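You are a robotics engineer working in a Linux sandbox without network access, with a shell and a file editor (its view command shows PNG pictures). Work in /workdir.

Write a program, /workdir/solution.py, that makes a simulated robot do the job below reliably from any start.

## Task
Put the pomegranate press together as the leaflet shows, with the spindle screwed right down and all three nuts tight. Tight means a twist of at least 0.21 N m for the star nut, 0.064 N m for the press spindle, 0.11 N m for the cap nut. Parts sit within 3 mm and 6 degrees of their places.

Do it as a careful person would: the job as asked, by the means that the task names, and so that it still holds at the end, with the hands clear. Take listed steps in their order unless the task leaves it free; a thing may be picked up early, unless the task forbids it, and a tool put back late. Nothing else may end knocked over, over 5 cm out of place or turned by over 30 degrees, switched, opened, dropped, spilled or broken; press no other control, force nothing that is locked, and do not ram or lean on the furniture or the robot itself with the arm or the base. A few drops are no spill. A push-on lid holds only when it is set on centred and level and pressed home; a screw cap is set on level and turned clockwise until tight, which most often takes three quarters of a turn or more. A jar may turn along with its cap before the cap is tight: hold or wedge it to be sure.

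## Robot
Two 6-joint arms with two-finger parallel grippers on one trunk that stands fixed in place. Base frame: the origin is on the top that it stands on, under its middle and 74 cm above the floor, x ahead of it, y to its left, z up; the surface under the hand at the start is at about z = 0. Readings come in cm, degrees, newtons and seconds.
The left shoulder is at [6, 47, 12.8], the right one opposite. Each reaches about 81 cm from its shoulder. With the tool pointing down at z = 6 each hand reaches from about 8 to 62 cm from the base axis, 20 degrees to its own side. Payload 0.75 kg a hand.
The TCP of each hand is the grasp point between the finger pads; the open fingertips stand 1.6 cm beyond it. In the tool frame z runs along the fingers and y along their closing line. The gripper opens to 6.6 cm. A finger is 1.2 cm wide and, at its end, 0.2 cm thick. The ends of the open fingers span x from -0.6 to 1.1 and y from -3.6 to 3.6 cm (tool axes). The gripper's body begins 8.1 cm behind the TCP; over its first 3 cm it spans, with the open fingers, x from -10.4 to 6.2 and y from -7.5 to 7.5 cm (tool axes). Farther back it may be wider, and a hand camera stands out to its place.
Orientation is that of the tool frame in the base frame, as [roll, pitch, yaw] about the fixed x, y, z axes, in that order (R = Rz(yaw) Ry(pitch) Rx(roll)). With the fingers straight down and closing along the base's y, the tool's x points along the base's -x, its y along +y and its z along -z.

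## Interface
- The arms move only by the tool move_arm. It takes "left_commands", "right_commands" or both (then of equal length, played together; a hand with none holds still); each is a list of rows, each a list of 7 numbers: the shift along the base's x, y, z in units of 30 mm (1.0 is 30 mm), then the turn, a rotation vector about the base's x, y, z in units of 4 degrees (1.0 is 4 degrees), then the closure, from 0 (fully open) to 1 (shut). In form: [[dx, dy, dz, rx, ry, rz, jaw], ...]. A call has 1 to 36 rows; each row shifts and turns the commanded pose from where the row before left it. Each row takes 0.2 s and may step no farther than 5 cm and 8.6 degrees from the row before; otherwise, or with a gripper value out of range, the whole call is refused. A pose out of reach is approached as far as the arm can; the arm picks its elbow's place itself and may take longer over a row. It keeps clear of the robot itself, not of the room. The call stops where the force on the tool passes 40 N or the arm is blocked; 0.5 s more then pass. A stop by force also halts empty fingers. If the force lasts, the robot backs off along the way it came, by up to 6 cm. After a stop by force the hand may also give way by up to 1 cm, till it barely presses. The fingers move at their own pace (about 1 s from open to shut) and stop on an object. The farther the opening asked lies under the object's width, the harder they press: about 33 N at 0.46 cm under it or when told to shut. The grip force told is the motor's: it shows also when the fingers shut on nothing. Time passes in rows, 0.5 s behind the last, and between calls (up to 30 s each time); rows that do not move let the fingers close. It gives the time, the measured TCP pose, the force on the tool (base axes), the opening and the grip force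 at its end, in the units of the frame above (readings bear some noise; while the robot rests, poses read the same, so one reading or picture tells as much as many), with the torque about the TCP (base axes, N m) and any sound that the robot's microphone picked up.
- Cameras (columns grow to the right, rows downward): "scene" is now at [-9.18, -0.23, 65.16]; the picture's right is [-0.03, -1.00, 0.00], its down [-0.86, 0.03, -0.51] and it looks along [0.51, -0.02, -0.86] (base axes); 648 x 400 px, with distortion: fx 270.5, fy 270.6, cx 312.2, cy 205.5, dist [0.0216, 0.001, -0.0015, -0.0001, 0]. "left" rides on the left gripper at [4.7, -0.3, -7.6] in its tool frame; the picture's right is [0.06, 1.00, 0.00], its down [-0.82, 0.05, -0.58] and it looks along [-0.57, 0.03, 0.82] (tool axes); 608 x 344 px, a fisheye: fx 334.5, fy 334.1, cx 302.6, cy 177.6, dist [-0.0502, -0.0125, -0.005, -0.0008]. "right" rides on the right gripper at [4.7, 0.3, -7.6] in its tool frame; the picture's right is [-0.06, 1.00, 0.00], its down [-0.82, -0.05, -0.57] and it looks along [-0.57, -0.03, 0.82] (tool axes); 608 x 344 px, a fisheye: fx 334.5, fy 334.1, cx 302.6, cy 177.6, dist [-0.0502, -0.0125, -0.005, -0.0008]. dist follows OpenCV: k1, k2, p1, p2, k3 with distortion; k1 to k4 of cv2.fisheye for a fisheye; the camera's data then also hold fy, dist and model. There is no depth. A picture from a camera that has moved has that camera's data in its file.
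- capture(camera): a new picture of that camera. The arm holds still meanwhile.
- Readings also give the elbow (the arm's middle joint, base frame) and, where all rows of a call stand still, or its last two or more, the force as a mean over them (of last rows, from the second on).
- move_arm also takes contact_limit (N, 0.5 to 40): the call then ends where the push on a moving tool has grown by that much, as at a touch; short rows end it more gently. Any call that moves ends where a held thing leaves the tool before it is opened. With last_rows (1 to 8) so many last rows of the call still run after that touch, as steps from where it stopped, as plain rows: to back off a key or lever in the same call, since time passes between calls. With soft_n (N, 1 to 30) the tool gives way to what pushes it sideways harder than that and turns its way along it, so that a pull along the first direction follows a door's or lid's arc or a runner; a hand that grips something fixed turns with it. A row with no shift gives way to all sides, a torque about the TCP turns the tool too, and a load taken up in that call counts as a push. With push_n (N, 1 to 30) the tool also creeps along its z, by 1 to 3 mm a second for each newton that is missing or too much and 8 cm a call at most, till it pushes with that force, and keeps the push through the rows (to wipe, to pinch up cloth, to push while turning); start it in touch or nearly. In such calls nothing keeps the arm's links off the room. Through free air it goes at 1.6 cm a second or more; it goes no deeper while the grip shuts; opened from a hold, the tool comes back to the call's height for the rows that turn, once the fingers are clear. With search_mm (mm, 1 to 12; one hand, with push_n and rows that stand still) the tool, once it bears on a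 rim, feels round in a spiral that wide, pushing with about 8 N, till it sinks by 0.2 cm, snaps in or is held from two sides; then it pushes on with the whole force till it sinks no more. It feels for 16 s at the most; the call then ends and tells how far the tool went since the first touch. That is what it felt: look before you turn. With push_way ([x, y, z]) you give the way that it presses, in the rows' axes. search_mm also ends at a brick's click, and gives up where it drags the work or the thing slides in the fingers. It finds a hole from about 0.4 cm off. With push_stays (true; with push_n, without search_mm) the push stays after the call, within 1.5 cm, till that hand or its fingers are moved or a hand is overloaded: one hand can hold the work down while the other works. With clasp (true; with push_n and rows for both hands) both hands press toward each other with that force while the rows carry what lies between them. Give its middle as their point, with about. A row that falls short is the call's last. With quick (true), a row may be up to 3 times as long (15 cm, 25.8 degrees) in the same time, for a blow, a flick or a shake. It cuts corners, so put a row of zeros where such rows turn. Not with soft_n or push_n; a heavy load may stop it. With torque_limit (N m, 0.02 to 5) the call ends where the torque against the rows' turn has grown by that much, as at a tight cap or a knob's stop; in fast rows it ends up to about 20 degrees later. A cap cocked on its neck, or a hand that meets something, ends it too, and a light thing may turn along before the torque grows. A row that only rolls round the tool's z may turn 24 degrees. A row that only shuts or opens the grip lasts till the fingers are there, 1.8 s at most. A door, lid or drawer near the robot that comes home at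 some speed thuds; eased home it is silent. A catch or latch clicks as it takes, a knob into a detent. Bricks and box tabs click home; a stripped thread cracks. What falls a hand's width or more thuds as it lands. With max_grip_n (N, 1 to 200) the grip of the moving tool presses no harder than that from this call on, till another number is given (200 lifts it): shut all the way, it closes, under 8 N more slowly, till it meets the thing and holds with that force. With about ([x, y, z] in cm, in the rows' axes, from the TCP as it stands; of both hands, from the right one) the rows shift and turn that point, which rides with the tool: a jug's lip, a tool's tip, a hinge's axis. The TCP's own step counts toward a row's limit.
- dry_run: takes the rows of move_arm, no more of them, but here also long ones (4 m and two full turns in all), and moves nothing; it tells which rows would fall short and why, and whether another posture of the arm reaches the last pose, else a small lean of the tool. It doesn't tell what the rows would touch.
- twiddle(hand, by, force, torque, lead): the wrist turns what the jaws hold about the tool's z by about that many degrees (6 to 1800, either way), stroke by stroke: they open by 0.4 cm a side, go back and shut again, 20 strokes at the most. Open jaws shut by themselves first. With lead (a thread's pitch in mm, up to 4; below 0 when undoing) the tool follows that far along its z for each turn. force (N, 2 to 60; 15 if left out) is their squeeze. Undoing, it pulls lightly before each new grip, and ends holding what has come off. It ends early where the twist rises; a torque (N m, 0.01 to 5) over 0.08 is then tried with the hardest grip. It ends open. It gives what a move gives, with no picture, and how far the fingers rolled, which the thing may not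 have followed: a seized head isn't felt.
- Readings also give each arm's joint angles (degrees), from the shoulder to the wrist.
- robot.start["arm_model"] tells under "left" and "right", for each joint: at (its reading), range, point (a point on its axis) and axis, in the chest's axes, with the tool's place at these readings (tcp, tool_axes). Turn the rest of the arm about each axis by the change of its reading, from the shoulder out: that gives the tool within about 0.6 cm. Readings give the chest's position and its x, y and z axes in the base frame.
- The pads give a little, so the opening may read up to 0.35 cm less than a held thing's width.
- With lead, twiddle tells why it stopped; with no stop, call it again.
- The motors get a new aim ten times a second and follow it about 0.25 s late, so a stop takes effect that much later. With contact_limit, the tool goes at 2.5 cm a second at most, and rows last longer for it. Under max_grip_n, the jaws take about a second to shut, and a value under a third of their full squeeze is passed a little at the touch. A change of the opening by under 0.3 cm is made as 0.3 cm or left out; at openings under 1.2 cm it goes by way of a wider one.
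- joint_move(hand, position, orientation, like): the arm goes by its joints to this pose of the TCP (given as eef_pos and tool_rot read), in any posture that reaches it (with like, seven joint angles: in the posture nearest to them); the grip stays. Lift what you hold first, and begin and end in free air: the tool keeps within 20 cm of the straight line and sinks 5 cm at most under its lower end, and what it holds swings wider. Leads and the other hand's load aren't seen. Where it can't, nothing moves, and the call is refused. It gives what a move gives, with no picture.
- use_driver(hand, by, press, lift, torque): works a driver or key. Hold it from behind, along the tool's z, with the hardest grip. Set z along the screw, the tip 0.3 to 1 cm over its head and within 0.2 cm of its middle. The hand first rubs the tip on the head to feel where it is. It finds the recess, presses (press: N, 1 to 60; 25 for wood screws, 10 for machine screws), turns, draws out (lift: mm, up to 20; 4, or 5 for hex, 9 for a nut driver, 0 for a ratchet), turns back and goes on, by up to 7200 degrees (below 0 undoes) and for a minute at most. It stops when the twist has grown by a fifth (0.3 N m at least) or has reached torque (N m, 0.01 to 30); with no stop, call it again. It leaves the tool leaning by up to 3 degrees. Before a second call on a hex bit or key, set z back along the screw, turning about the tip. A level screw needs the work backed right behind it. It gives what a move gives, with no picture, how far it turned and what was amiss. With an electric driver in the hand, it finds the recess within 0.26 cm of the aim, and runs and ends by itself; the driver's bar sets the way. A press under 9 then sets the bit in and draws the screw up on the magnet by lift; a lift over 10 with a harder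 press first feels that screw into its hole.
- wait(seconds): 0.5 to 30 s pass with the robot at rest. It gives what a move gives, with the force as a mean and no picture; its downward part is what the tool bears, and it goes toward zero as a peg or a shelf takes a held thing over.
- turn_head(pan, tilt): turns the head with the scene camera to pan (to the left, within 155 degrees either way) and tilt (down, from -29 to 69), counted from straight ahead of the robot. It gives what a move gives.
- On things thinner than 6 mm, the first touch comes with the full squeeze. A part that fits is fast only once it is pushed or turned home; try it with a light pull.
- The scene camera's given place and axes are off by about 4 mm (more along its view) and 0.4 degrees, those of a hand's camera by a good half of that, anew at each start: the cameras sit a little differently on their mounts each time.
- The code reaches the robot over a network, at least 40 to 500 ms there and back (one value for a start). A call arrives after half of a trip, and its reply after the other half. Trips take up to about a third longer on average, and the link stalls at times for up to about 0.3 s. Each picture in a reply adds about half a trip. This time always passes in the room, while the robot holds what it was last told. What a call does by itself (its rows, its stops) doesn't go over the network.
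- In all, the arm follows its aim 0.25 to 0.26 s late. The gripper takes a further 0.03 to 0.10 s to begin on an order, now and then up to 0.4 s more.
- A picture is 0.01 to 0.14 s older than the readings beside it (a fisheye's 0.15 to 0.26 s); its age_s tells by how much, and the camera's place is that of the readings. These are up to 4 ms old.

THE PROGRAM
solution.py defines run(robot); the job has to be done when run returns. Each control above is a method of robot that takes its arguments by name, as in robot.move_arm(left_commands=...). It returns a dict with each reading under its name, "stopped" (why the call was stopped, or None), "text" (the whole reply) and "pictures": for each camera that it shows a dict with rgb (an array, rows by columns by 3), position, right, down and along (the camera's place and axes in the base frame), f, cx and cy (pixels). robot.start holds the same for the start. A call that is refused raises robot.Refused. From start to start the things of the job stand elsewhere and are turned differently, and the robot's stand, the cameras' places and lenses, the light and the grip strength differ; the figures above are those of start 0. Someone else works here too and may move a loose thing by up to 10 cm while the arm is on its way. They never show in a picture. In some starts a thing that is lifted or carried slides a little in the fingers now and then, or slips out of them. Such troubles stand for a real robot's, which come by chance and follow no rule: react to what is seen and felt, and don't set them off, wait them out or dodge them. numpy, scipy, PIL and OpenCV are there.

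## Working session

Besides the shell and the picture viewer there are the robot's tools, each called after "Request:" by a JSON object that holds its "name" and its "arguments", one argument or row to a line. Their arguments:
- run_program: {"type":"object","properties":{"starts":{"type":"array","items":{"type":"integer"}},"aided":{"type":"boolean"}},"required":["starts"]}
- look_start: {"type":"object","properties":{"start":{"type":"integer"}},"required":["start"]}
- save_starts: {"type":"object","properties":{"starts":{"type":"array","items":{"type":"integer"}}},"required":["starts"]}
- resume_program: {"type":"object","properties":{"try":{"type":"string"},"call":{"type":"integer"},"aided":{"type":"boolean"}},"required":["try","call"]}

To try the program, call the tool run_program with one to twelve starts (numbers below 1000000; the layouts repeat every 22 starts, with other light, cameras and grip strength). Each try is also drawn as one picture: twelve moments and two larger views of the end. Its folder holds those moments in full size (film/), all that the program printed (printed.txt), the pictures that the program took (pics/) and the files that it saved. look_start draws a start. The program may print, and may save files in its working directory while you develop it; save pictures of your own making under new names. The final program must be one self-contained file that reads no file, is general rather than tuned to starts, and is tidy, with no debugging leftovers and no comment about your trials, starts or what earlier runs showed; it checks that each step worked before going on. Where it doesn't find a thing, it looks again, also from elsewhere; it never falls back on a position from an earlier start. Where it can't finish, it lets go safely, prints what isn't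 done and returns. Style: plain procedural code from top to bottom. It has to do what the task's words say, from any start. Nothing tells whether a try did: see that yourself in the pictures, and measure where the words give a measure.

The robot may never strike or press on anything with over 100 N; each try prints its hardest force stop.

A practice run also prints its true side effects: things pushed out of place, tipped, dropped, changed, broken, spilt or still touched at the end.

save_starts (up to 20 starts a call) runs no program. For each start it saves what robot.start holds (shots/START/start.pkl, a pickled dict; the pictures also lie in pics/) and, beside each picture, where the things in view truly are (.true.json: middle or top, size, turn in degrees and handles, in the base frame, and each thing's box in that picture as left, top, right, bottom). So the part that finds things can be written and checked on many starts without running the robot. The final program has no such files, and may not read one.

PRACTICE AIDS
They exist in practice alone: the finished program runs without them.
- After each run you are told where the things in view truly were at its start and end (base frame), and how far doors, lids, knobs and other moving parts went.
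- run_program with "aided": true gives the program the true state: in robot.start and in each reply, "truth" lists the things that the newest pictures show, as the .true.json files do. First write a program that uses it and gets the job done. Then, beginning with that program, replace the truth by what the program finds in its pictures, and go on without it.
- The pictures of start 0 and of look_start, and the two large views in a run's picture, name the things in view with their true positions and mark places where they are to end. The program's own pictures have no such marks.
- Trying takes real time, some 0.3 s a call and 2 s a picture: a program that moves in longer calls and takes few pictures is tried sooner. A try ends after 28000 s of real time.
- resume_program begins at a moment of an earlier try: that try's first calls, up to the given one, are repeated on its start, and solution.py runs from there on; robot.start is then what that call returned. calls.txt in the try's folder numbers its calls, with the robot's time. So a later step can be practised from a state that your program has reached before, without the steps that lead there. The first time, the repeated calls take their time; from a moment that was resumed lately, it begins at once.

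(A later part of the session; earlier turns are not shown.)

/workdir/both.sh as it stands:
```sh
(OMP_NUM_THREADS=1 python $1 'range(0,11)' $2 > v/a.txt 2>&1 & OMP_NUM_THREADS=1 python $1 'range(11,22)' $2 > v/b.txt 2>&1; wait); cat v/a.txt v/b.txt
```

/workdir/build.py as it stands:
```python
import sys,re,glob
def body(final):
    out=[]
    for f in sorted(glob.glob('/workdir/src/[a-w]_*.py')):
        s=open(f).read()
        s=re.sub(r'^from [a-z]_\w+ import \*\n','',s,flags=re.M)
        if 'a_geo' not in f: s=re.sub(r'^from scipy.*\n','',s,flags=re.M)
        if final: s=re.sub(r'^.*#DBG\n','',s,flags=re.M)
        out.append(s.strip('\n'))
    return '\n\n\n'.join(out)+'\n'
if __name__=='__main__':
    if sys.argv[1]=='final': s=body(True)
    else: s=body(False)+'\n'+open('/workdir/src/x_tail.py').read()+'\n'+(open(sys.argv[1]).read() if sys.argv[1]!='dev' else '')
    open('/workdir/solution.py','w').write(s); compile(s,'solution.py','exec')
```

Request:
{"name": "resume_program", "arguments": {
  "try": "034_start216",
  "call": 162,
  "aided": true
}}

```text
start 216: the program ran to its end; ended at 592 s after 79 calls; force stops 0; side effects: none; picture: runs/035_start216/film.png
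truly, at the start (base frame, cm): press base middle [30.3, -7.0, 9.5], turned -83.0 degrees; juice cup middle [26.2, -24.3, 2.0], turned 99.0 degrees; seed catcher middle [8.5, -16.0, 1.0], turned -143.0 degrees; juice pan middle [45.0, 13.3, 0.8], turned 95.0 degrees; drain disc middle [30.4, 27.5, 0.6], turned 94.0 degrees; press basket middle [24.4, 8.1, 2.8], turned -83.0 degrees; press plunger middle [14.4, 16.0, 2.9], turned 140.0 degrees; spacer tube middle [46.5, -24.5, 5.3], turned -90.0 degrees; spacer tube middle [46.5, -29.5, 5.3], turned -90.0 degrees; crossbar middle [46.7, -6.1, 0.9], turned 114.0 degrees; washer middle [46.4, -40.3, 1.7], turned -90.0 degrees; washer middle [46.4, -44.9, 1.7], turned -90.0 degrees; hand grip middle [20.9, -45.6, 0.6], turned -127.0 degrees; star nut middle [49.5, -18.7, 0.9], turned -129.0 degrees; star nut middle [39.1, -37.9, 0.9], turned 111.0 degrees; press spindle middle [61.0, -32.8, 1.3], turned -10.0 degrees
truly, at the end (base frame, cm): press base middle [30.3, -7.0, 9.5], turned -83.0 degrees; juice cup middle [25.4, -7.6, 3.4], turned 119.0 degrees; seed catcher middle [25.4, -7.6, 4.7], turned -76.0 degrees; juice pan middle [32.1, -6.9, 7.0], turned -83.0 degrees; drain disc middle [30.4, 27.5, 0.6], turned 94.0 degrees; press basket middle [24.4, 8.1, 2.8], turned -83.0 degrees; press plunger middle [14.4, 16.0, 2.9], turned 140.0 degrees; spacer tube middle [46.5, -24.5, 5.3], turned -90.0 degrees; spacer tube middle [46.5, -29.5, 5.3], turned -90.0 degrees; crossbar middle [46.7, -6.1, 0.9], turned 114.0 degrees; washer middle [46.4, -40.3, 1.7], turned -90.0 degrees; washer middle [46.4, -44.9, 1.7], turned -90.0 degrees; hand grip middle [20.9, -45.6, 0.6], turned -127.0 degrees; star nut middle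 [49.5, -18.7, 0.9], turned -129.0 degrees; star nut middle [39.1, -37.9, 0.9], turned 111.0 degrees; press spindle middle [61.0, -32.8, 1.3], turned -10.0 degrees
['== pan call 78 shot 21 t=584.0'] []
```

Request:
{"name": "resume_program", "arguments": {
  "try": "034_start201",
  "call": 560,
  "aided": true
}}

```text
start 201: the program ran to its end; ended at 1742 s after 308 calls; force stops 0; side effects: none; picture: runs/036_start201/film.png
truly, at the start (base frame, cm): press base middle [32.1, -15.0, 9.5], turned -90.0 degrees; juice cup middle [47.1, -20.8, 2.0], turned -147.0 degrees; seed catcher middle [24.6, -37.8, 1.0], turned -90.0 degrees; juice pan middle [33.6, 6.2, 0.8], turned 86.0 degrees; drain disc middle [17.7, 4.6, 0.6], turned -17.0 degrees; press basket middle [16.6, -13.3, 2.8], turned -27.0 degrees; press plunger middle [40.4, 25.7, 2.9], turned 99.0 degrees; spacer tube middle [46.5, -29.5, 5.3], turned -90.0 degrees; spacer tube middle [46.5, -34.5, 5.3], turned -90.0 degrees; crossbar middle [18.2, -29.8, 0.9], turned -91.0 degrees; washer middle [46.4, -45.3, 1.7], turned -90.0 degrees; hand grip middle [23.2, -48.6, 0.6], turned -63.0 degrees; star nut middle [33.3, -31.9, 0.9], turned 43.0 degrees; star nut middle [32.7, -39.3, 0.9], turned 1.0 degrees; press spindle middle [63.5, -28.9, 1.3], turned 54.0 degrees; cap nut middle [40.2, -45.7, 0.9], turned -130.0 degrees
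truly, at the end (base frame, cm): press base middle [33.4, -14.0, 9.5], turned -89.0 degrees; juice cup middle [28.4, -14.1, 3.4], turned -87.0 degrees; seed catcher middle [28.4, -14.2, 4.7], turned 104.0 degrees; juice pan middle [35.3, -13.9, 7.0], turned -89.0 degrees; drain disc middle [36.9, -13.8, 7.2], turned 41.0 degrees; press basket middle [36.8, -13.8, 9.4], turned 65.0 degrees; press plunger middle [36.8, -13.9, 10.7], turned 133.0 degrees; spacer tube middle [36.7, -7.2, 11.2], turned 69.0 degrees; spacer tube middle [36.9, -20.7, 11.2], turned -90.0 degrees; crossbar middle [36.7, -14.0, 16.7], turned -90.0 degrees; hand grip middle [23.2, -48.6, 0.6], turned -63.0 degrees; star nut middle [36.9, -20.8, 18.6], turned 119.0 degrees; star nut middle [36.7, -7.2, 18.6], turned -101.0 degrees; press spindle middle [63.5, -28.9, 1.3], turned 54.0 degrees; cap nut middle [40.2, -45.7, 0.9], turned -130.0 degrees; glazed scallop middle [27.4, 47.2, 1.4], turned 90.0 degrees
['== star 2 call 307 shot 27 t=1735.0'] []
```

```bash
cd /workdir; grep -vE "held|down|keying" runs/035_start216/log.txt | cut -c1-200 | head -30; grep -E "dragged|Trouble|tighten" runs/036_start201/log.txt | cut -c1-200; sh both.sh ghost.py
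```

```text
  survey {'disc': 0.6, 'star 2': 0.32, 'basket': 0.4, 'star 1': 0.49, 'grip': 0.51, 'cap': 0.52, 'plunger': 0.61} []
  examined 0.39 [17.07 -6.51  1.57] 3 [(0.39, 3), (0.27, 8), (0.26, 8), (0.21, 2), (0.34, 5), (0.3, 8), (0.28, 4), (0.23, 2)]
  grasp 1.7
  look 0.33 0.68 [-0.11 -0.08 -0.13] 1
  look 0.38 0.86 [0.02 0.13 0.15] 0
  look 0.18 0.75 [ 0.02 -0.01 -0.07] 0
  at grasp [ 0.   -0.02 -0.03] [-0.03  0.04  0.02  0.01 -0.04 -0.14]
  gap 0.32 26.9
  line up 0.44 [   0.61   -0.04    1.6     1.23 -159.21    0.16]
  est-true (mid) [ 0.03  0.39 -0.29] tilt 1.0 4.0 yaw 5.9
  line up 0.46 [   0.53   -0.07    1.58    1.48 -161.23    0.19]
  est-true (mid) [ 0.13  0.29 -0.37] tilt 0.7 3.0 yaw 2.9
   threaded 0.27 [-0.39 -0.06] 1.4 | true [-0.12 -0.17 18.93] tilt 1 yaw -3 base [ 33.7  -6.6 -83. ]
  line up 0.45 [   0.35   -0.04    1.34    3.24 -162.98    1.05]
  est-true (mid) [ 0.1   0.15 -0.12] tilt 0.6 2.0 yaw 1.4
   threaded 0.29 [-0.77 -0.53] 1.2 | true [ 0.01 -0.09 18.53] tilt 1 yaw 0 base [ 33.7  -6.6 -83. ]
   threaded 0.28 [-1.3  -1.38] 0.3 | true [ 0.11 -0.11 17.73] tilt 1 yaw 0 base [ 33.7  -6.6 -83. ]
  seated 0.41@0.07 0.28@0.12 0.19@0.38 [0.05 0.01] | true [ 0.12 -0.02  6.2 ] tilt 0 yaw 0 base [ 33.7  -6.6 -83. ]
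  seated 0.00@0.00 0.00@0.60 0.00@1.20 [0. 0.] | true [-0.   -8.34  3.7 ] tilt 0 yaw 7 base [ 33.7  -6.6 -83. ]
  seated 0.44@0.13 0.35@0.17 0.36@0.22 [-0.02 -0.01] | true [-0.   -8.34  3.7 ] tilt 0 yaw 7 base [ 33.7  -6.6 -83. ]
== pan call 78 shot 21 t=584.0
  dragged 0 [-2. -2.  0.] [ 39.18 -12.02 -88.52] [ 37.44 -14.18 -88.52] 0.43 [ 37.5  -14.12 -90.12] -0.8248557635881468
   tighten 0.25 [0.25 0.19 0.09 0.09 0.15 0.17 0.22 0.22 0.3  0.21 0.12 0.15 0.17 0.23 0.27 0.23] 2.75 [-2.9, 2.5, -8.5] 21.0
   tighten 0.27 [0.26 0.21 0.18 0.17 0.04 0.15 0.19 0.23 0.18 0.24 0.2  0.16 0.09 0.2  0.3  0.32] 2.78 [0.7, 7.2, -2.7] 21.2
   tighten 0.2 [ 0.24  0.27  0.08  0.07  0.1   0.21  0.22 -0.01  0.23  0.1   0.03  0.06  0.05  0.21  0.22  0.07] 2.4 [-0.8, 8.6, -3.3] 20.9
   tighten 0.3 [0.31 0.29 0.31 0.17 0.13 0.14 0.14 0.22 0.19 0.21 0.2  0.02 0.11 0.2  0.19 0.22] 2.5 [-3.9, 2.8, -6.7] 20.8
   tighten 0.33 [0.3  0.36 0.24 0.28 0.27 0.25 0.31 0.36 0.23 0.21 0.19 0.26 0.28 0.32 0.31 0.36] 2.88 [-1.3, 3.5, 16.2] 20.7
0 17 1399 ['pan -9 l1.58(0.2 ', 'plunger -9 l2.0(1.6 ', 'spindle -9 r2.09(1.1 ', 'grip -9 r1.52(5.6 ']
1 22 1343 ['pan -0.58 l1.74(0.2 ', 'disc -9 l2.41(5.4 ', 'washer 1 0.27 r-9(1.6 ']
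2 11 1258 ['grip -9 r1.43(5.6 ']
3 10 1236 ['plunger -9 l2.0(1.6 ']
4 11 1232 ['pan -9 l1.64(0.2 ']
5 22 1320 ['pan -0.6 l1.65(0.2 ', 'spindle 0.09 r2.04(1.1 ', 'grip -9 r1.74(5.6 ']
6 11 1274 ['pan -9 l1.68(0.2 ']
7 11 1309 ['disc -9 l2.41(5.4 ', 'DRAG', 'grip -9 r1.4(5.6 ']
8 12 1360 ['disc -9 l2.41(5.4 ', 'basket -9 l3.0(0.2 ', 'plunger -9 l2.0(1.6 ']
9 10 1222 ['spindle -9 r2.23(1.1 ']
10 12 1318 ['pan -9 l1.69(0.2 ', 'disc -9 l2.41(5.4 ']
11 13 1285 ['pan -9 l1.69(0.2 ', 'grip -9 r1.43(5.6 ']
12 17 1367 ['pan -9 l1.7(0.2 ', 'DRAG', 'spindle -9 r2.1(1.1 ', 'grip -9 r1.43(5.6 ']
13 19 1474 ['pan -9 l1.72(0.2 ', 'disc -9 l2.41(5.4 ', 'plunger -9 l2.0(1.6 ', 'DRAG', 'spindle -9 r2.15(2.6 ']
14 20 1341 ['pan -0.79 l1.69(0.2 ', 'spindle 0.14 r2.29(1.1 ', 'grip -9 r1.63(5.6 ']
15 16 1450 ['pan -9 l1.66(0.2 ', 'disc -9 l2.41(5.4 ', 'plunger -9 l2.0(1.6 ', 'DRAG', 'cap -9 r1.43(2.2 ']
16 24 1445 ['pan -9 l1.7(0.2 ', 'disc -9 l2.41(5.4 ', 'plunger -9 l2.0(1.6 ', 'DRAG', 'spindle -9 r0.36(1.1 ']
17 12 1320 ['pan -0.58 l1.69(0.2 ', 'disc -9 l2.41(5.4 ']
18 13 1377 ['pan -9 l1.69(0.2 ', 'disc -9 l2.41(5.4 ', 'DRAG', 'grip -9 r1.42(5.6 ']
19 11 1324 ['pan -9 l1.68(0.2 ', 'disc -9 l2.41(5.4 ']
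20 18 1417 ['pan -9 l1.67(0.2 ', 'disc -9 l2.41(5.4 ', 'DRAG', 'spindle -9 r2.17(2.6 ']
21 11 1289 ['disc -9 l2.41(5.4 ', 'cap -9 r1.12(2.2 ']
```

```bash
cd /workdir; grep -E "stroke|tighten|seated|==" runs/036_start201/log.txt | cut -c1-170; for s in 200 202 203 204 205; do ls -d runs/034_start$s 2>/dev/null && grep -E "tighten" runs/034_start$s/log.txt | cut -c1-170; done
```

```text
  seated 0.00@0.00 0.00@0.60 0.00@1.20 [0. 0.] | true [-6.76 -0.02 18.1 ] tilt 0 yaw 149 base [ 36.9 -14.  -91. ]
  seated 0.46@0.51 0.46@0.54 0.37@0.57 [-0.01  0.03] | true [-6.76 -0.02 18.1 ] tilt 0 yaw 149 base [ 36.9 -14.  -91. ]
  seated 0.43@0.49 0.42@0.50 0.34@0.51 [-0.03  0.02] | true [-6.76 -0.02 18.1 ] tilt 0 yaw 149 base [ 36.9 -14.  -91. ]
  seated 0.48@0.48 0.48@0.49 0.38@0.49 [-0.02  0.03] | true [-6.76 -0.02 18.1 ] tilt 0 yaw 149 base [ 36.9 -14.  -91. ]
   stroke 150 2.82 0.04 [8.6, 10.8, 5.6] 4.5
   stroke 149 2.85 0.03 [1.5, 2.2, -4.8] 3.4
   stroke 149 2.98 0.04 [-2.9, -1.1, 0.7] 5.5
   stroke 149 2.98 0.1 [3.0, 5.8, 3.6] 5.1
   stroke -116 3.01 -0.07 [-1.6, -3.0, 1.0] 2.4
  seated 0.46@0.06 0.46@0.07 0.13@0.49 [-0.03  0.03] | true [-6.9 -0.1 17.7] tilt 0 yaw -3 base [ 36.9 -14.  -90. ]
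  seated 0.47@0.06 0.22@0.27 0.08@0.53 [-0.02  0.03] | true [-6.9 -0.1 17.7] tilt 0 yaw -3 base [ 36.9 -14.  -90. ]
   tighten 0.25 [0.25 0.19 0.09 0.09 0.15 0.17 0.22 0.22 0.3  0.21 0.12 0.15 0.17 0.23 0.27 0.23] 2.75 [-2.9, 2.5, -8.5] 21.0
  seated 0.44@0.07 0.43@0.08 0.26@0.23 [-0.03  0.02] | true [-6.8  0.  17.7] tilt 0 yaw -6 base [ 36.8 -14.  -90. ]
  seated 0.46@0.06 0.46@0.06 0.15@0.34 [-0.01  0.04] | true [-6.8  0.  17.7] tilt 0 yaw -6 base [ 36.8 -14.  -90. ]
   tighten 0.27 [0.26 0.21 0.18 0.17 0.04 0.15 0.19 0.23 0.18 0.24 0.2  0.16 0.09 0.2  0.3  0.32] 2.78 [0.7, 7.2, -2.7] 21.2
  seated 0.43@0.07 0.43@0.08 0.34@0.09 [-0.03  0.02] | true [-6.8  0.  17.7] tilt 0 yaw -8 base [ 36.8 -14.  -90. ]
  seated 0.46@0.05 0.46@0.05 0.17@0.30 [-0.03  0.02] | true [-6.8  0.  17.7] tilt 0 yaw -8 base [ 36.8 -14.  -90. ]
   tighten 0.2 [ 0.24  0.27  0.08  0.07  0.1   0.21  0.22 -0.01  0.23  0.1   0.03  0.06  0.05  0.21  0.22  0.07] 2.4 [-0.8, 8.6, -3.3] 20.9
  seated 0.42@0.07 0.42@0.09 0.34@0.10 [-0.03  0.01] | true [-6.84  0.02 17.7 ] tilt 0 yaw -9 base [ 36.7 -13.9 -89. ]
  seated 0.46@0.05 0.46@0.05 0.21@0.23 [-0.03  0.03] | true [-6.84  0.02 17.7 ] tilt 0 yaw -9 base [ 36.7 -13.9 -89. ]
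   tighten 0.3 [0.31 0.29 0.31 0.17 0.13 0.14 0.14 0.22 0.19 0.21 0.2  0.02 0.11 0.2  0.19 0.22] 2.5 [-3.9, 2.8, -6.7] 20.8
  seated 0.40@0.08 0.40@0.09 0.32@0.10 [-0.03  0.01] | true [-6.84  0.02 17.7 ] tilt 0 yaw -12 base [ 36.8 -13.9 -89. ]
== star 1 call 195 shot 15 t=1519.9
  seated 0.19@0.72 0.26@1.04 0.19@1.46 [0.25 0.04] | true [ 6.86 -0.02 18.5 ] tilt 0 yaw -61 base [ 36.8 -13.9 -89. ]
  seated 0.43@0.87 0.43@0.88 0.35@0.88 [ 0.01 -0.01] | true [ 6.86 -0.02 18.5 ] tilt 0 yaw -61 base [ 36.8 -13.9 -89. ]
  seated 0.47@0.84 0.47@0.85 0.38@0.85 [0.02 0.01] | true [ 6.86 -0.02 18.5 ] tilt 0 yaw -61 base [ 36.8 -13.9 -89. ]
   stroke 150 2.82 0.04 [-0.4, 1.5, 0.5] 4.1
   stroke 149 2.78 0.01 [2.8, 2.4, 0.1] 5.5
   stroke 150 2.82 0.04 [-0.4, 0.4, 0.4] 3.6
   stroke 149 2.85 0.02 [3.9, 2.6, -0.1] 6.1
   stroke 149 2.98 0.05 [0.6, 0.6, 0.1] 5.3
   stroke 149 2.98 0.03 [4.4, 3.8, 2.7] 5.3
   stroke 149 2.98 0.02 [-1.2, 0.2, -0.2] 5.7
   stroke -8 3.04 -0.09 [-1.3, -0.2, 0.0] 3.2
  seated 0.42@0.13 0.42@0.14 0.33@0.15 [ 0.   -0.02] | true [ 6.86 -0.02 17.7 ] tilt 0 yaw -126 base [ 36.8 -13.9 -89. ]
  seated 0.45@0.11 0.45@0.12 0.36@0.12 [ 0.04 -0.01] | true [ 6.86 -0.02 17.7 ] tilt 0 yaw -126 base [ 36.8 -13.9 -89. ]
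   tighten 0.33 [0.3  0.36 0.24 0.28 0.27 0.25 0.31 0.36 0.23 0.21 0.19 0.26 0.28 0.32 0.31 0.36] 2.88 [-1.3, 3.5, 16.2] 20.7
  seated 0.27@0.07 0.28@0.18 0.11@0.45 [-0.05 -0.05] | true [ 6.86 -0.02 17.7 ] tilt 0 yaw -152 base [ 36.8 -13.9 -89. ]
== star 2 call 307 shot 27 t=1735.0
runs/034_start203
   tighten 0.34 [0.12 0.16 0.17 0.23 0.24 0.25 0.3  0.33 0.38] 2.89 [1.0, -1.0, 14.2] 30.4
   tighten 0.33 [0.21 0.23 0.3  0.33 0.37] 2.96 [0.4, 0.6, -0.6] 29.6
   tighten 0.2 [0.33 0.28] 2.5 [1.9, 0.5, 10.1] 29.8
   tighten 0.28 [0.22 0.29 0.34] 1.95 [4.2, 3.7, 2.0] 30.0
runs/034_start205
   tighten 0.31 [0.28 0.27 0.27 0.31 0.3  0.33] 2.96 [12.2, 13.2, 9.5] 33.4
   tighten 0.31 [0.14 0.15 0.18 0.24 0.27 0.32 0.35] 2.91 [-1.5, -2.8, 16.5] 33.5
   tighten 0.23 [0.11 0.14 0.18 0.37] 2.48 [5.8, 5.8, 8.4] 32.7
   tighten 0.28 [ 0.07 -0.06 -0.02 -0.01  0.1   0.23  0.3   0.31] 1.97 [4.1, 7.1, 1.9] 33.2
```

```bash
cd /workdir; python build.py dev
```

```text
(no output)
```

Request:
{"name": "run_program", "arguments": {
  "starts": [219,220,221,222,223,224,225,226,227,228,229,230],
  "aided": true
}}

```text
start 219: the program ran to its end; ended at 2111 s after 984 calls; force stops 0; side effects: none; picture: runs/037_start219/film.png
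truly, at the start (base frame, cm): press base middle [29.5, -15.7, 9.5], turned 174.0 degrees; juice cup middle [4.8, -28.5, 2.0], turned -121.0 degrees; seed catcher middle [48.9, -25.1, 1.0], turned 90.0 degrees; juice pan middle [34.3, 6.0, 0.8], turned -178.0 degrees; drain disc middle [25.8, 23.7, 0.6], turned -145.0 degrees; press basket middle [17.7, 0.1, 2.8], turned -67.0 degrees; press plunger middle [11.4, 16.6, 2.9], turned 91.0 degrees; spacer tube middle [41.5, -29.5, 5.3], turned -90.0 degrees; spacer tube middle [41.5, -34.5, 5.3], turned -90.0 degrees; crossbar middle [14.8, -18.8, 0.9], turned 97.0 degrees; washer middle [41.4, -45.3, 1.7], turned -90.0 degrees; washer middle [41.4, -49.9, 1.7], turned -90.0 degrees; hand grip middle [20.3, -36.8, 0.6], turned 120.0 degrees; star nut middle [33.2, -29.5, 0.9], turned 95.0 degrees; star nut middle [32.2, -39.9, 0.9], turned -88.0 degrees; press spindle middle [49.2, -46.8, 1.3], turned 93.0 degrees
truly, at the end (base frame, cm): press base middle [29.5, -15.7, 9.5], turned 174.0 degrees; juice cup middle [30.0, -10.8, 3.4], turned 83.0 degrees; seed catcher middle [30.1, -10.8, 4.7], turned -124.0 degrees; juice pan middle [29.4, -17.5, 7.0], turned 174.0 degrees; drain disc middle [29.2, -19.0, 7.2], turned -61.0 degrees; press basket middle [29.2, -19.1, 9.4], turned -55.0 degrees; press plunger middle [29.2, -19.1, 10.7], turned -93.0 degrees; spacer tube middle [35.9, -19.7, 11.2], turned -5.0 degrees; spacer tube middle [22.3, -18.4, 11.2], turned 114.0 degrees; crossbar middle [29.1, -19.0, 16.7], turned -6.0 degrees; hand grip middle [29.0, -19.0, 20.4], turned 157.0 degrees; star nut middle [22.4, -18.4, 18.6], turned 25.0 degrees; star nut middle [35.9, -19.8, 18.6], turned 122.0 degrees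; cap nut middle [29.1, -19.0, 21.9], turned -107.0 degrees; tasting pick middle [40.3, 48.4, 4.3], turned -90.0 degrees; tasting pick middle [40.3, 43.9, 4.3], turned -90.0 degrees
['== cap call 983 shot 174 t=2103.0'] ['The press is put together.']

start 220: the program ran to its end; ended at 2079 s after 965 calls; force stops 0; side effects: none; picture: runs/037_start220/film.png
truly, at the start (base frame, cm): press base middle [27.1, -10.0, 9.5], turned -90.0 degrees; juice cup middle [42.8, -11.2, 2.0], turned 121.0 degrees; seed catcher middle [11.7, -17.1, 1.0], turned 45.0 degrees; juice pan middle [37.4, 13.6, 0.8], turned 110.0 degrees; drain disc middle [12.8, -6.9, 0.6], turned -10.0 degrees; press basket middle [17.8, 7.4, 2.8], turned 115.0 degrees; press plunger middle [20.3, 29.2, 2.9], turned 85.0 degrees; spacer tube middle [41.5, -24.5, 5.3], turned -90.0 degrees; spacer tube middle [41.5, -29.5, 5.3], turned -90.0 degrees; crossbar middle [44.0, -52.0, 0.9], turned -2.0 degrees; washer middle [41.5, -40.3, 1.7], turned -90.0 degrees; washer middle [41.5, -44.9, 1.7], turned -90.0 degrees; hand grip middle [21.9, -46.6, 0.6], turned -102.0 degrees; star nut middle [40.6, -18.2, 0.9], turned 133.0 degrees; star nut middle [35.2, -32.5, 0.9], turned 90.0 degrees; press spindle middle [45.8, -38.2, 1.3], turned 1.0 degrees
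truly, at the end (base frame, cm): press base middle [27.0, -10.0, 9.5], turned -90.0 degrees; juice cup middle [22.1, -10.0, 3.4], turned 135.0 degrees; seed catcher middle [22.1, -10.0, 4.7], turned 135.0 degrees; juice pan middle [29.0, -9.9, 7.0], turned -90.0 degrees; press basket middle [30.5, -9.9, 9.4], turned 131.0 degrees; press plunger middle [30.4, -10.0, 10.7], turned -6.0 degrees; spacer tube middle [30.4, -3.3, 11.2], turned 67.0 degrees; spacer tube middle [30.5, -16.8, 11.2], turned 16.0 degrees; crossbar middle [30.5, -10.0, 16.7], turned 90.0 degrees; hand grip middle [30.5, -10.0, 20.4], turned -14.0 degrees; star nut middle [30.4, -3.2, 18.6], turned 33.0 degrees; star nut middle [30.5, -16.8, 18.6], turned 77.0 degrees; press spindle middle [30.5, -10.0, 17.9], turned -104.0 degrees; cap nut middle [30.5, -10.0, 21.9], turned 105.0 degrees; tasting pick middle [40.3, 53.4, 4.3], turned -90.0 degrees; tasting pick middle [40.3, 48.9, 4.3], turned -90.0 degrees
['== cap call 964 shot 182 t=2068.7'] ['Trouble: the pan is not where it was seen.', 'Trouble: the hand does not get to the grip.', 'The press is put together.']

start 221: the program ran to its end; ended at 2209 s after 939 calls; force stops 0; side effects: none; picture: runs/037_start221/film.png
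truly, at the start (base frame, cm): press base middle [33.1, -11.0, 9.5], turned 97.0 degrees; juice cup middle [8.8, -8.4, 2.0], turned 61.0 degrees; seed catcher middle [20.0, -30.6, 1.0], turned 98.0 degrees; juice pan middle [36.4, 10.0, 0.8], turned 77.0 degrees; drain disc middle [15.7, 22.7, 0.6], turned -62.0 degrees; press basket middle [23.3, 6.8, 2.8], turned -89.0 degrees; press plunger middle [12.9, 3.0, 2.9], turned -100.0 degrees; spacer tube middle [44.8, -27.4, 5.3], turned -85.0 degrees; spacer tube middle [45.2, -32.4, 5.3], turned -85.0 degrees; crossbar middle [29.5, -34.8, 0.9], turned -84.0 degrees; washer middle [46.1, -43.2, 1.7], turned -85.0 degrees; washer middle [46.5, -47.8, 1.7], turned -85.0 degrees; hand grip middle [11.0, -20.4, 0.6], turned 119.0 degrees; star nut middle [37.5, -27.2, 0.9], turned 98.0 degrees; star nut middle [35.3, -33.5, 0.9], turned 95.0 degrees; press spindle middle [50.5, -45.6, 1.4], turned 2.0 degrees
truly, at the end (base frame, cm): press base middle [33.0, -11.0, 9.5], turned 96.0 degrees; juice cup middle [38.0, -10.5, 3.4], turned -51.0 degrees; seed catcher middle [38.1, -10.4, 4.7], turned -17.0 degrees; juice pan middle [31.2, -11.1, 7.0], turned 96.0 degrees; drain disc middle [29.7, -11.2, 7.2], turned 32.0 degrees; press basket middle [29.7, -11.2, 9.4], turned 97.0 degrees; press plunger middle [29.7, -11.1, 10.7], turned 41.0 degrees; spacer tube middle [30.4, -18.1, 11.2], turned 22.0 degrees; spacer tube middle [28.9, -4.5, 11.2], turned 119.0 degrees; crossbar middle [29.7, -11.4, 16.7], turned -84.0 degrees; washer middle [30.4, -18.1, 17.6], turned -64.0 degrees; hand grip middle [29.7, -11.4, 20.4], turned -140.0 degrees; star nut middle [28.9, -4.6, 18.6], turned 129.0 degrees; star nut middle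 [30.4, -18.1, 18.6], turned 161.0 degrees; press spindle middle [29.7, -11.4, 17.9], turned -144.0 degrees; cap nut middle [29.7, -11.4, 21.9], turned -73.0 degrees
['== cap call 938 shot 170 t=2201.0'] ['The press is put together.']

start 222: the program ran to its end; ended at 1866 s after 862 calls; force stops 0; side effects: none; picture: runs/037_start222/film.png
truly, at the start (base frame, cm): press base middle [23.4, -28.4, 9.5], turned -125.0 degrees; juice cup middle [21.9, -52.0, 2.0], turned -32.0 degrees; seed catcher middle [2.4, -61.2, 1.0], turned 163.0 degrees; juice pan middle [35.4, 5.2, 0.8], turned 84.0 degrees; drain disc middle [20.9, -10.5, 0.6], turned 21.0 degrees; press basket middle [10.1, -6.5, 2.8], turned 51.0 degrees; press plunger middle [14.6, 4.4, 2.9], turned -51.0 degrees; spacer tube middle [41.5, -44.5, 5.3], turned -90.0 degrees; spacer tube middle [41.5, -49.5, 5.3], turned -90.0 degrees; crossbar middle [30.1, -51.4, 0.9], turned -92.0 degrees; hand grip middle [4.1, -32.1, 0.6], turned -118.0 degrees; star nut middle [39.2, -34.6, 0.9], turned 61.0 degrees; star nut middle [35.2, -52.5, 0.9], turned 90.0 degrees; press spindle middle [49.2, -46.9, 1.3], turned -19.0 degrees; cap nut middle [24.8, -62.3, 0.9], turned -118.0 degrees; tasting pick middle [40.3, 33.4, 4.3], turned -90.0 degrees
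truly, at the end (base frame, cm): press base middle [23.4, -28.4, 9.5], turned -124.0 degrees; juice cup middle [19.3, -25.5, 3.4], turned 127.0 degrees; seed catcher middle [19.3, -25.5, 4.7], turned -7.0 degrees; juice pan middle [25.0, -29.5, 7.0], turned -124.0 degrees; press basket middle [26.3, -30.3, 9.4], turned -100.0 degrees; press plunger middle [26.4, -30.4, 10.7], turned -72.0 degrees; spacer tube middle [30.1, -24.8, 11.2], turned -140.0 degrees; spacer tube middle [22.4, -36.0, 11.2], turned -148.0 degrees; crossbar middle [26.2, -30.4, 16.7], turned 56.0 degrees; washer middle [22.4, -36.0, 17.6], turned -116.0 degrees; hand grip middle [26.2, -30.4, 20.4], turned -121.0 degrees; star nut middle [22.4, -35.9, 18.6], turned -5.0 degrees; star nut middle [30.1, -24.7, 18.6], turned -158.0 degrees; press spindle middle [26.2, -30.4, 17.9], turned 146.0 degrees; cap nut middle [26.2, -30.4, 21.9], turned 119.0 degrees; serving slate middle [26.9, 54.0, 1.7], turned -90.0 degrees
['== cap call 861 shot 161 t=1859.1'] ['Trouble: the catcher is not where it was seen.', 'The press is put together.']

start 223: the program ran to its end; ended at 1954 s after 923 calls; force stops 0; side effects: none; picture: runs/037_start223/film.png
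truly, at the start (base frame, cm): press base middle [32.1, -15.0, 9.5], turned -90.0 degrees; juice cup middle [47.1, -20.8, 2.0], turned -147.0 degrees; seed catcher middle [24.6, -37.8, 1.0], turned -90.0 degrees; juice pan middle [33.6, 6.2, 0.8], turned 86.0 degrees; drain disc middle [17.7, 4.6, 0.6], turned -17.0 degrees; press basket middle [16.6, -13.3, 2.8], turned -27.0 degrees; press plunger middle [40.4, 25.7, 2.9], turned 99.0 degrees; spacer tube middle [46.5, -29.5, 5.3], turned -90.0 degrees; spacer tube middle [46.5, -34.5, 5.3], turned -90.0 degrees; crossbar middle [18.2, -29.8, 0.9], turned -91.0 degrees; washer middle [46.4, -45.3, 1.7], turned -90.0 degrees; washer middle [46.4, -49.9, 1.7], turned -90.0 degrees; hand grip middle [23.2, -48.6, 0.6], turned -63.0 degrees; star nut middle [33.3, -31.9, 0.9], turned 43.0 degrees; star nut middle [32.7, -39.3, 0.9], turned 1.0 degrees; press spindle middle [63.5, -28.9, 1.3], turned 54.0 degrees
truly, at the end (base frame, cm): press base middle [31.9, -15.0, 9.5], turned -89.0 degrees; juice cup middle [26.9, -15.1, 3.4], turned -116.0 degrees; seed catcher middle [26.8, -15.1, 4.7], turned 16.0 degrees; juice pan middle [33.8, -14.9, 7.0], turned -89.0 degrees; press basket middle [35.4, -14.9, 9.4], turned 156.0 degrees; press plunger middle [35.3, -15.0, 10.7], turned -93.0 degrees; spacer tube middle [35.2, -8.1, 11.2], turned 69.0 degrees; spacer tube middle [35.4, -21.7, 11.2], turned 54.0 degrees; crossbar middle [35.2, -15.0, 16.7], turned -89.0 degrees; hand grip middle [35.2, -15.0, 20.4], turned 10.0 degrees; star nut middle [35.4, -21.7, 18.6], turned 67.0 degrees; star nut middle [35.2, -8.1, 18.6], turned 173.0 degrees; press spindle middle [35.2, -15.0, 17.9], turned -174.0 degrees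; cap nut middle [35.2, -15.0, 21.9], turned 18.0 degrees; glazed scallop middle [27.4, 47.2, 1.4], turned 90.0 degrees; oil cruet middle [21.0, -66.0, 3.8], turned -90.0 degrees
['== cap call 922 shot 169 t=1946.6'] ['The press is put together.']

start 224: the program ran to its end; ended at 1890 s after 921 calls; force stops 0; side effects: none; picture: runs/037_start224/film.png
truly, at the start (base frame, cm): press base middle [32.6, -15.2, 9.5], turned -92.0 degrees; juice cup middle [46.7, -14.4, 2.0], turned 2.0 degrees; seed catcher middle [24.6, -48.4, 1.0], turned -151.0 degrees; juice pan middle [43.1, 9.3, 0.8], turned -92.0 degrees; drain disc middle [22.9, 1.6, 0.6], turned 164.0 degrees; press basket middle [17.1, -11.4, 2.8], turned 79.0 degrees; press plunger middle [18.7, 19.1, 2.9], turned -30.0 degrees; spacer tube middle [46.5, -29.5, 5.3], turned -90.0 degrees; spacer tube middle [46.5, -34.5, 5.3], turned -90.0 degrees; crossbar middle [34.0, -39.2, 0.9], turned -95.0 degrees; washer middle [46.4, -45.3, 1.7], turned -90.0 degrees; hand grip middle [22.9, -37.0, 0.6], turned 144.0 degrees; star nut middle [39.8, -30.4, 0.9], turned 88.0 degrees; star nut middle [39.9, -36.3, 0.9], turned 97.0 degrees; press spindle middle [56.6, -45.1, 1.3], turned -55.0 degrees; cap nut middle [33.6, -51.1, 0.9], turned 158.0 degrees
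truly, at the end (base frame, cm): press base middle [32.6, -15.2, 9.5], turned -93.0 degrees; juice cup middle [27.7, -15.0, 3.4], turned -107.0 degrees; seed catcher middle [27.8, -15.0, 4.7], turned 116.0 degrees; juice pan middle [34.5, -15.2, 7.0], turned -92.0 degrees; press basket middle [36.0, -15.4, 9.4], turned 48.0 degrees; press plunger middle [36.0, -15.5, 10.7], turned 12.0 degrees; spacer tube middle [36.2, -8.6, 11.2], turned -117.0 degrees; spacer tube middle [35.7, -22.2, 11.2], turned 140.0 degrees; crossbar middle [36.0, -15.4, 16.7], turned -92.0 degrees; washer middle [36.3, -8.6, 17.6], turned 22.0 degrees; washer middle [35.7, -22.2, 17.6], turned -101.0 degrees; hand grip middle [36.0, -15.4, 20.4], turned -109.0 degrees; star nut middle [36.3, -8.6, 18.6], turned 90.0 degrees; star nut middle [35.7, -22.2, 18.6], turned -119.0 degrees; press spindle middle [36.0, -15.4, 17.9], turned 165.0 degrees; cap nut middle [36.0, -15.4, 21.9], turned 177.0 degrees
['== cap call 920 shot 173 t=1882.8'] ['Trouble: the fingers did not close on the catcher.', 'The press is put together.']

start 225: the program ran to its end; ended at 2500 s after 1065 calls; force stops 0; side effects: none; picture: runs/037_start225/film.png
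truly, at the start (base frame, cm): press base middle [32.3, -15.6, 9.5], turned 8.0 degrees; juice cup middle [12.0, -28.1, 2.0], turned -65.0 degrees; seed catcher middle [33.6, -52.2, 1.0], turned 165.0 degrees; juice pan middle [42.4, 5.0, 0.8], turned -100.0 degrees; drain disc middle [23.9, 9.7, 0.6], turned 6.0 degrees; press basket middle [28.2, -0.4, 2.8], turned 2.0 degrees; press plunger middle [10.0, -0.2, 2.9], turned -65.0 degrees; spacer tube middle [61.6, -23.1, 5.3], turned -110.0 degrees; spacer tube middle [59.8, -27.8, 5.3], turned -110.0 degrees; crossbar middle [30.6, -36.8, 0.9], turned -87.0 degrees; washer middle [56.1, -37.9, 1.7], turned -110.0 degrees; washer middle [54.5, -42.2, 1.7], turned -110.0 degrees; hand grip middle [21.4, -43.4, 0.6], turned -119.0 degrees; star nut middle [46.6, -29.8, 0.9], turned 105.0 degrees; star nut middle [37.5, -30.4, 0.9], turned 103.0 degrees; press spindle middle [53.0, -31.6, 1.3], turned 144.0 degrees
truly, at the end (base frame, cm): press base middle [32.3, -15.7, 9.5], turned 8.0 degrees; juice cup middle [33.0, -20.6, 3.4], turned 164.0 degrees; seed catcher middle [32.9, -20.6, 4.7], turned -128.0 degrees; juice pan middle [32.1, -13.8, 7.0], turned 8.0 degrees; drain disc middle [31.8, -12.3, 7.2], turned -33.0 degrees; press basket middle [31.8, -12.3, 9.4], turned 51.0 degrees; press plunger middle [31.9, -12.3, 10.7], turned -59.0 degrees; spacer tube middle [25.1, -13.3, 11.2], turned -129.0 degrees; spacer tube middle [38.6, -11.3, 11.2], turned -150.0 degrees; crossbar middle [31.9, -12.4, 16.7], turned -172.0 degrees; hand grip middle [31.9, -12.4, 20.4], turned -21.0 degrees; star nut middle [38.6, -11.4, 18.6], turned -50.0 degrees; star nut middle [25.1, -13.2, 18.6], turned -124.0 degrees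; cap nut middle [31.9, -12.4, 21.9], turned -169.0 degrees; glazed scallop middle [27.4, 47.2, 1.4], turned 90.0 degrees; tasting pick middle [45.3, 48.4, 4.3], turned -90.0 degrees
['== cap call 1064 shot 206 t=2491.6'] ['Trouble: the pan does not go into its place.', 'Trouble: the pan slipped out of the fingers.', "Trouble: the disc can't be taken that way.", 'The press is put together.']

start 226: the program ran to its end; ended at 1941 s after 898 calls; force stops 0; side effects: none; picture: runs/037_start226/film.png
truly, at the start (base frame, cm): press base middle [32.1, -20.0, 9.5], turned -90.0 degrees; juice cup middle [24.4, -37.0, 2.0], turned 60.0 degrees; seed catcher middle [64.5, -45.2, 1.0], turned -70.0 degrees; juice pan middle [35.7, 12.5, 0.8], turned 73.0 degrees; drain disc middle [16.8, 0.9, 0.6], turned -154.0 degrees; press basket middle [30.1, -4.4, 2.8], turned -16.0 degrees; press plunger middle [40.6, -4.4, 2.9], turned -18.0 degrees; spacer tube middle [46.5, -34.5, 5.3], turned -90.0 degrees; spacer tube middle [46.5, -39.5, 5.3], turned -90.0 degrees; crossbar middle [14.4, -22.6, 0.9], turned 97.0 degrees; washer middle [46.5, -50.3, 1.7], turned -90.0 degrees; washer middle [46.5, -54.9, 1.7], turned -90.0 degrees; hand grip middle [37.2, -50.9, 0.6], turned 94.0 degrees; star nut middle [39.1, -36.0, 0.9], turned 102.0 degrees; star nut middle [32.8, -44.2, 0.9], turned 109.0 degrees; press spindle middle [54.9, -39.5, 1.3], turned -81.0 degrees
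truly, at the end (base frame, cm): press base middle [32.1, -20.0, 9.5], turned -90.0 degrees; juice cup middle [27.1, -20.0, 3.4], turned -33.0 degrees; seed catcher middle [27.2, -20.0, 4.7], turned -89.0 degrees; juice pan middle [33.9, -20.0, 7.0], turned -90.0 degrees; drain disc middle [35.5, -20.0, 7.2], turned -81.0 degrees; press basket middle [35.5, -20.1, 9.4], turned 126.0 degrees; press plunger middle [35.5, -20.2, 10.7], turned -123.0 degrees; spacer tube middle [35.5, -13.2, 11.2], turned -176.0 degrees; spacer tube middle [35.4, -26.9, 11.2], turned 103.0 degrees; crossbar middle [35.5, -20.0, 16.7], turned -90.0 degrees; washer middle [35.5, -26.8, 17.6], turned -37.0 degrees; hand grip middle [35.5, -20.0, 20.4], turned -89.0 degrees; star nut middle [35.4, -26.8, 18.6], turned -87.0 degrees; star nut middle [35.5, -13.2, 18.6], turned 7.0 degrees; press spindle middle [35.5, -20.0, 17.9], turned 179.0 degrees; cap nut middle [35.5, -20.0, 21.9], turned -40.0 degrees
['== cap call 897 shot 168 t=1933.3'] ['The press is put together.']

start 227: the program ran to its end; ended at 2052 s after 934 calls; force stops 0; side effects: none; picture: runs/037_start227/film.png
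truly, at the start (base frame, cm): press base middle [37.0, -16.1, 9.5], turned -96.0 degrees; juice cup middle [17.8, -18.9, 2.0], turned 110.0 degrees; seed catcher middle [55.4, -50.4, 1.0], turned 155.0 degrees; juice pan middle [36.5, 6.8, 0.8], turned -83.0 degrees; drain disc middle [32.3, 25.3, 0.6], turned -69.0 degrees; press basket middle [14.0, -2.9, 2.8], turned -93.0 degrees; press plunger middle [23.1, 14.9, 2.9], turned 174.0 degrees; spacer tube middle [46.5, -29.5, 5.3], turned -90.0 degrees; spacer tube middle [46.5, -34.5, 5.3], turned -90.0 degrees; crossbar middle [27.7, -40.8, 0.9], turned -104.0 degrees; washer middle [46.4, -45.3, 1.7], turned -90.0 degrees; washer middle [46.4, -49.9, 1.7], turned -90.0 degrees; hand grip middle [7.4, -33.2, 0.6], turned 90.0 degrees; star nut middle [51.3, -21.3, 0.9], turned 78.0 degrees; star nut middle [37.5, -41.0, 0.9], turned 110.0 degrees; press spindle middle [55.7, -35.4, 1.3], turned -59.0 degrees
truly, at the end (base frame, cm): press base middle [35.9, -16.7, 9.5], turned -89.0 degrees; juice cup middle [30.9, -16.8, 3.4], turned 139.0 degrees; seed catcher middle [30.8, -16.8, 4.7], turned 36.0 degrees; juice pan middle [37.7, -16.6, 7.0], turned -90.0 degrees; drain disc middle [39.3, -16.6, 7.2], turned 67.0 degrees; press basket middle [39.3, -16.5, 9.4], turned -108.0 degrees; press plunger middle [39.2, -16.5, 10.7], turned 117.0 degrees; spacer tube middle [39.3, -9.8, 11.2], turned -112.0 degrees; spacer tube middle [39.4, -23.5, 11.2], turned 91.0 degrees; crossbar middle [39.2, -16.7, 16.7], turned -89.0 degrees; washer middle [39.3, -23.5, 17.6], turned -53.0 degrees; hand grip middle [39.2, -16.7, 20.4], turned 119.0 degrees; star nut middle [39.2, -9.9, 18.6], turned 4.0 degrees;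 star nut middle [39.4, -23.5, 18.6], turned 76.0 degrees; press spindle middle [39.2, -16.7, 17.9], turned 114.0 degrees; cap nut middle [39.2, -16.7, 21.9], turned 52.0 degrees
['== cap call 933 shot 176 t=2045.0'] ['Trouble: the bar is not where it was seen.', 'The press is put together.']

start 228: the program ran to its end; ended at 1967 s after 937 calls; force stops 0; side effects: none; picture: runs/037_start228/film.png
truly, at the start (base frame, cm): press base middle [26.2, -10.0, 9.5], turned -89.0 degrees; juice cup middle [12.4, -20.8, 2.0], turned 44.0 degrees; seed catcher middle [55.9, -21.1, 1.0], turned -95.0 degrees; juice pan middle [31.7, 10.6, 0.8], turned -76.0 degrees; drain disc middle [15.4, 16.6, 0.6], turned 142.0 degrees; press basket middle [35.0, 27.5, 2.8], turned -143.0 degrees; press plunger middle [24.7, 26.1, 2.9], turned 103.0 degrees; spacer tube middle [41.5, -24.5, 5.3], turned -90.0 degrees; spacer tube middle [41.5, -29.5, 5.3], turned -90.0 degrees; crossbar middle [29.5, -31.5, 0.9], turned -90.0 degrees; washer middle [41.5, -40.3, 1.7], turned -90.0 degrees; washer middle [41.5, -44.9, 1.7], turned -90.0 degrees; hand grip middle [50.8, -42.2, 0.6], turned 27.0 degrees; star nut middle [40.4, -13.4, 0.9], turned 106.0 degrees; star nut middle [24.0, -23.1, 0.9], turned -62.0 degrees; press spindle middle [49.9, -35.1, 1.3], turned -173.0 degrees
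truly, at the end (base frame, cm): press base middle [26.2, -10.1, 9.5], turned -89.0 degrees; juice cup middle [21.2, -10.2, 3.4], turned 106.0 degrees; seed catcher middle [21.1, -10.2, 4.7], turned -12.0 degrees; juice pan middle [28.1, -10.0, 7.0], turned -89.0 degrees; press basket middle [29.5, -10.1, 9.4], turned 127.0 degrees; press plunger middle [29.5, -10.1, 10.7], turned -150.0 degrees; spacer tube middle [29.5, -3.2, 11.2], turned -67.0 degrees; spacer tube middle [29.7, -16.9, 11.2], turned -72.0 degrees; crossbar middle [29.7, -10.1, 16.7], turned 91.0 degrees; washer middle [29.8, -16.8, 17.6], turned -51.0 degrees; hand grip middle [29.7, -10.0, 20.4], turned 111.0 degrees; star nut middle [29.5, -3.2, 18.6], turned 170.0 degrees; star nut middle [29.8, -16.8, 18.6], turned -28.0 degrees; cap nut middle [29.7, -10.1, 21.9], turned 113.0 degrees; tasting pick middle [40.3, 53.4, 4.3], turned -90.0 degrees; tasting pick middle [40.3, 48.9, 4.3], turned -90.0 degrees
['== cap call 936 shot 180 t=1959.2'] ['The press is put together.']

start 229: the program ran to its end; ended at 2001 s after 913 calls; force stops 0; side effects: none; picture: runs/037_start229/film.png
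truly, at the start (base frame, cm): press base middle [32.8, -13.4, 9.5], turned -98.0 degrees; juice cup middle [51.1, -22.0, 2.0], turned -1.0 degrees; seed catcher middle [16.5, -26.9, 1.0], turned -78.0 degrees; juice pan middle [36.3, 9.2, 0.8], turned 5.0 degrees; drain disc middle [22.6, 2.0, 0.6], turned -3.0 degrees; press basket middle [17.3, 17.6, 2.8], turned -143.0 degrees; press plunger middle [14.5, -9.7, 2.9], turned -85.0 degrees; spacer tube middle [48.0, -31.0, 5.3], turned -90.0 degrees; spacer tube middle [48.0, -36.0, 5.3], turned -90.0 degrees; crossbar middle [29.1, -44.2, 0.9], turned 53.0 degrees; washer middle [48.1, -51.4, 1.7], turned -90.0 degrees; hand grip middle [6.3, -25.0, 0.6], turned 102.0 degrees; star nut middle [38.0, -28.5, 0.9], turned 69.0 degrees; star nut middle [39.6, -38.2, 0.9], turned 32.0 degrees; press spindle middle [50.7, -41.0, 2.1], turned -94.0 degrees; cap nut middle [29.5, -55.3, 0.9], turned 35.0 degrees
truly, at the end (base frame, cm): press base middle [32.7, -13.6, 9.5], turned -98.0 degrees; juice cup middle [27.8, -12.9, 3.4], turned -8.0 degrees; seed catcher middle [27.8, -12.8, 4.7], turned -113.0 degrees; juice pan middle [34.6, -13.8, 7.0], turned -98.0 degrees; press basket middle [36.1, -14.1, 9.4], turned -47.0 degrees; press plunger middle [36.1, -14.2, 10.7], turned -139.0 degrees; spacer tube middle [37.0, -7.4, 11.2], turned -77.0 degrees; spacer tube middle [35.1, -20.8, 11.2], turned 158.0 degrees; crossbar middle [36.1, -14.2, 16.7], turned -98.0 degrees; hand grip middle [36.1, -14.2, 20.4], turned -6.0 degrees; star nut middle [35.1, -20.8, 18.6], turned -99.0 degrees; star nut middle [37.1, -7.4, 18.6], turned 100.0 degrees; press spindle middle [36.1, -14.2, 17.9], turned 82.0 degrees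; cap nut middle [36.1, -14.2, 21.9], turned -112.0 degrees; glazed scallop middle [27.4, 47.2, 1.4], turned 90.0 degrees; oil cruet middle [21.0, -66.0, 3.8], turned -90.0 degrees
['== cap call 912 shot 161 t=1993.0'] ['The press is put together.']

start 230: the program ran to its end; ended at 2066 s after 947 calls; force stops 0; side effects: none; picture: runs/037_start230/film.png
truly, at the start (base frame, cm): press base middle [21.0, -9.5, 9.5], turned -67.0 degrees; juice cup middle [25.4, -40.5, 2.0], turned 153.0 degrees; seed catcher middle [19.5, -27.7, 1.0], turned 82.0 degrees; juice pan middle [43.4, 17.3, 0.8], turned -92.0 degrees; drain disc middle [21.0, 20.0, 0.6], turned 6.0 degrees; press basket middle [38.9, -2.3, 2.8], turned 124.0 degrees; press plunger middle [29.5, 12.2, 2.9], turned 54.0 degrees; spacer tube middle [46.5, -29.5, 5.3], turned -90.0 degrees; spacer tube middle [46.5, -34.5, 5.3], turned -90.0 degrees; crossbar middle [58.8, -40.0, 0.9], turned -75.0 degrees; washer middle [46.5, -45.3, 1.7], turned -90.0 degrees; washer middle [46.5, -49.9, 1.7], turned -90.0 degrees; hand grip middle [38.1, -28.3, 0.6], turned -166.0 degrees; star nut middle [40.0, -14.7, 0.9], turned -98.0 degrees; star nut middle [38.5, -35.7, 0.9], turned 113.0 degrees; press spindle middle [46.5, -40.0, 4.9], turned -90.0 degrees
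truly, at the end (base frame, cm): press base middle [21.0, -9.5, 9.5], turned -68.0 degrees; juice cup middle [16.4, -11.5, 3.4], turned 20.0 degrees; seed catcher middle [16.4, -11.6, 4.7], turned 140.0 degrees; juice pan middle [22.7, -8.9, 7.0], turned -68.0 degrees; drain disc middle [24.1, -8.3, 7.2], turned 163.0 degrees; press basket middle [24.0, -8.3, 9.4], turned 149.0 degrees; press plunger middle [23.9, -8.4, 10.7], turned -26.0 degrees; spacer tube middle [21.5, -2.0, 11.2], turned 90.0 degrees; spacer tube middle [26.8, -14.5, 11.2], turned -111.0 degrees; crossbar middle [24.1, -8.2, 16.7], turned -68.0 degrees; hand grip middle [24.1, -8.2, 20.4], turned 160.0 degrees; star nut middle [21.6, -2.0, 18.6], turned -125.0 degrees; star nut middle [26.7, -14.6, 18.6], turned -34.0 degrees; cap nut middle [24.1, -8.2, 21.9], turned 120.0 degrees; glazed scallop middle [27.4, 47.2, 1.4], turned 90.0 degrees; oil cruet middle [21.0, -66.0, 3.8], turned -90.0 degrees
['== cap call 946 shot 176 t=2057.6'] ['Trouble: the washer 2 is not where it was seen.', 'The press is put together.']
```

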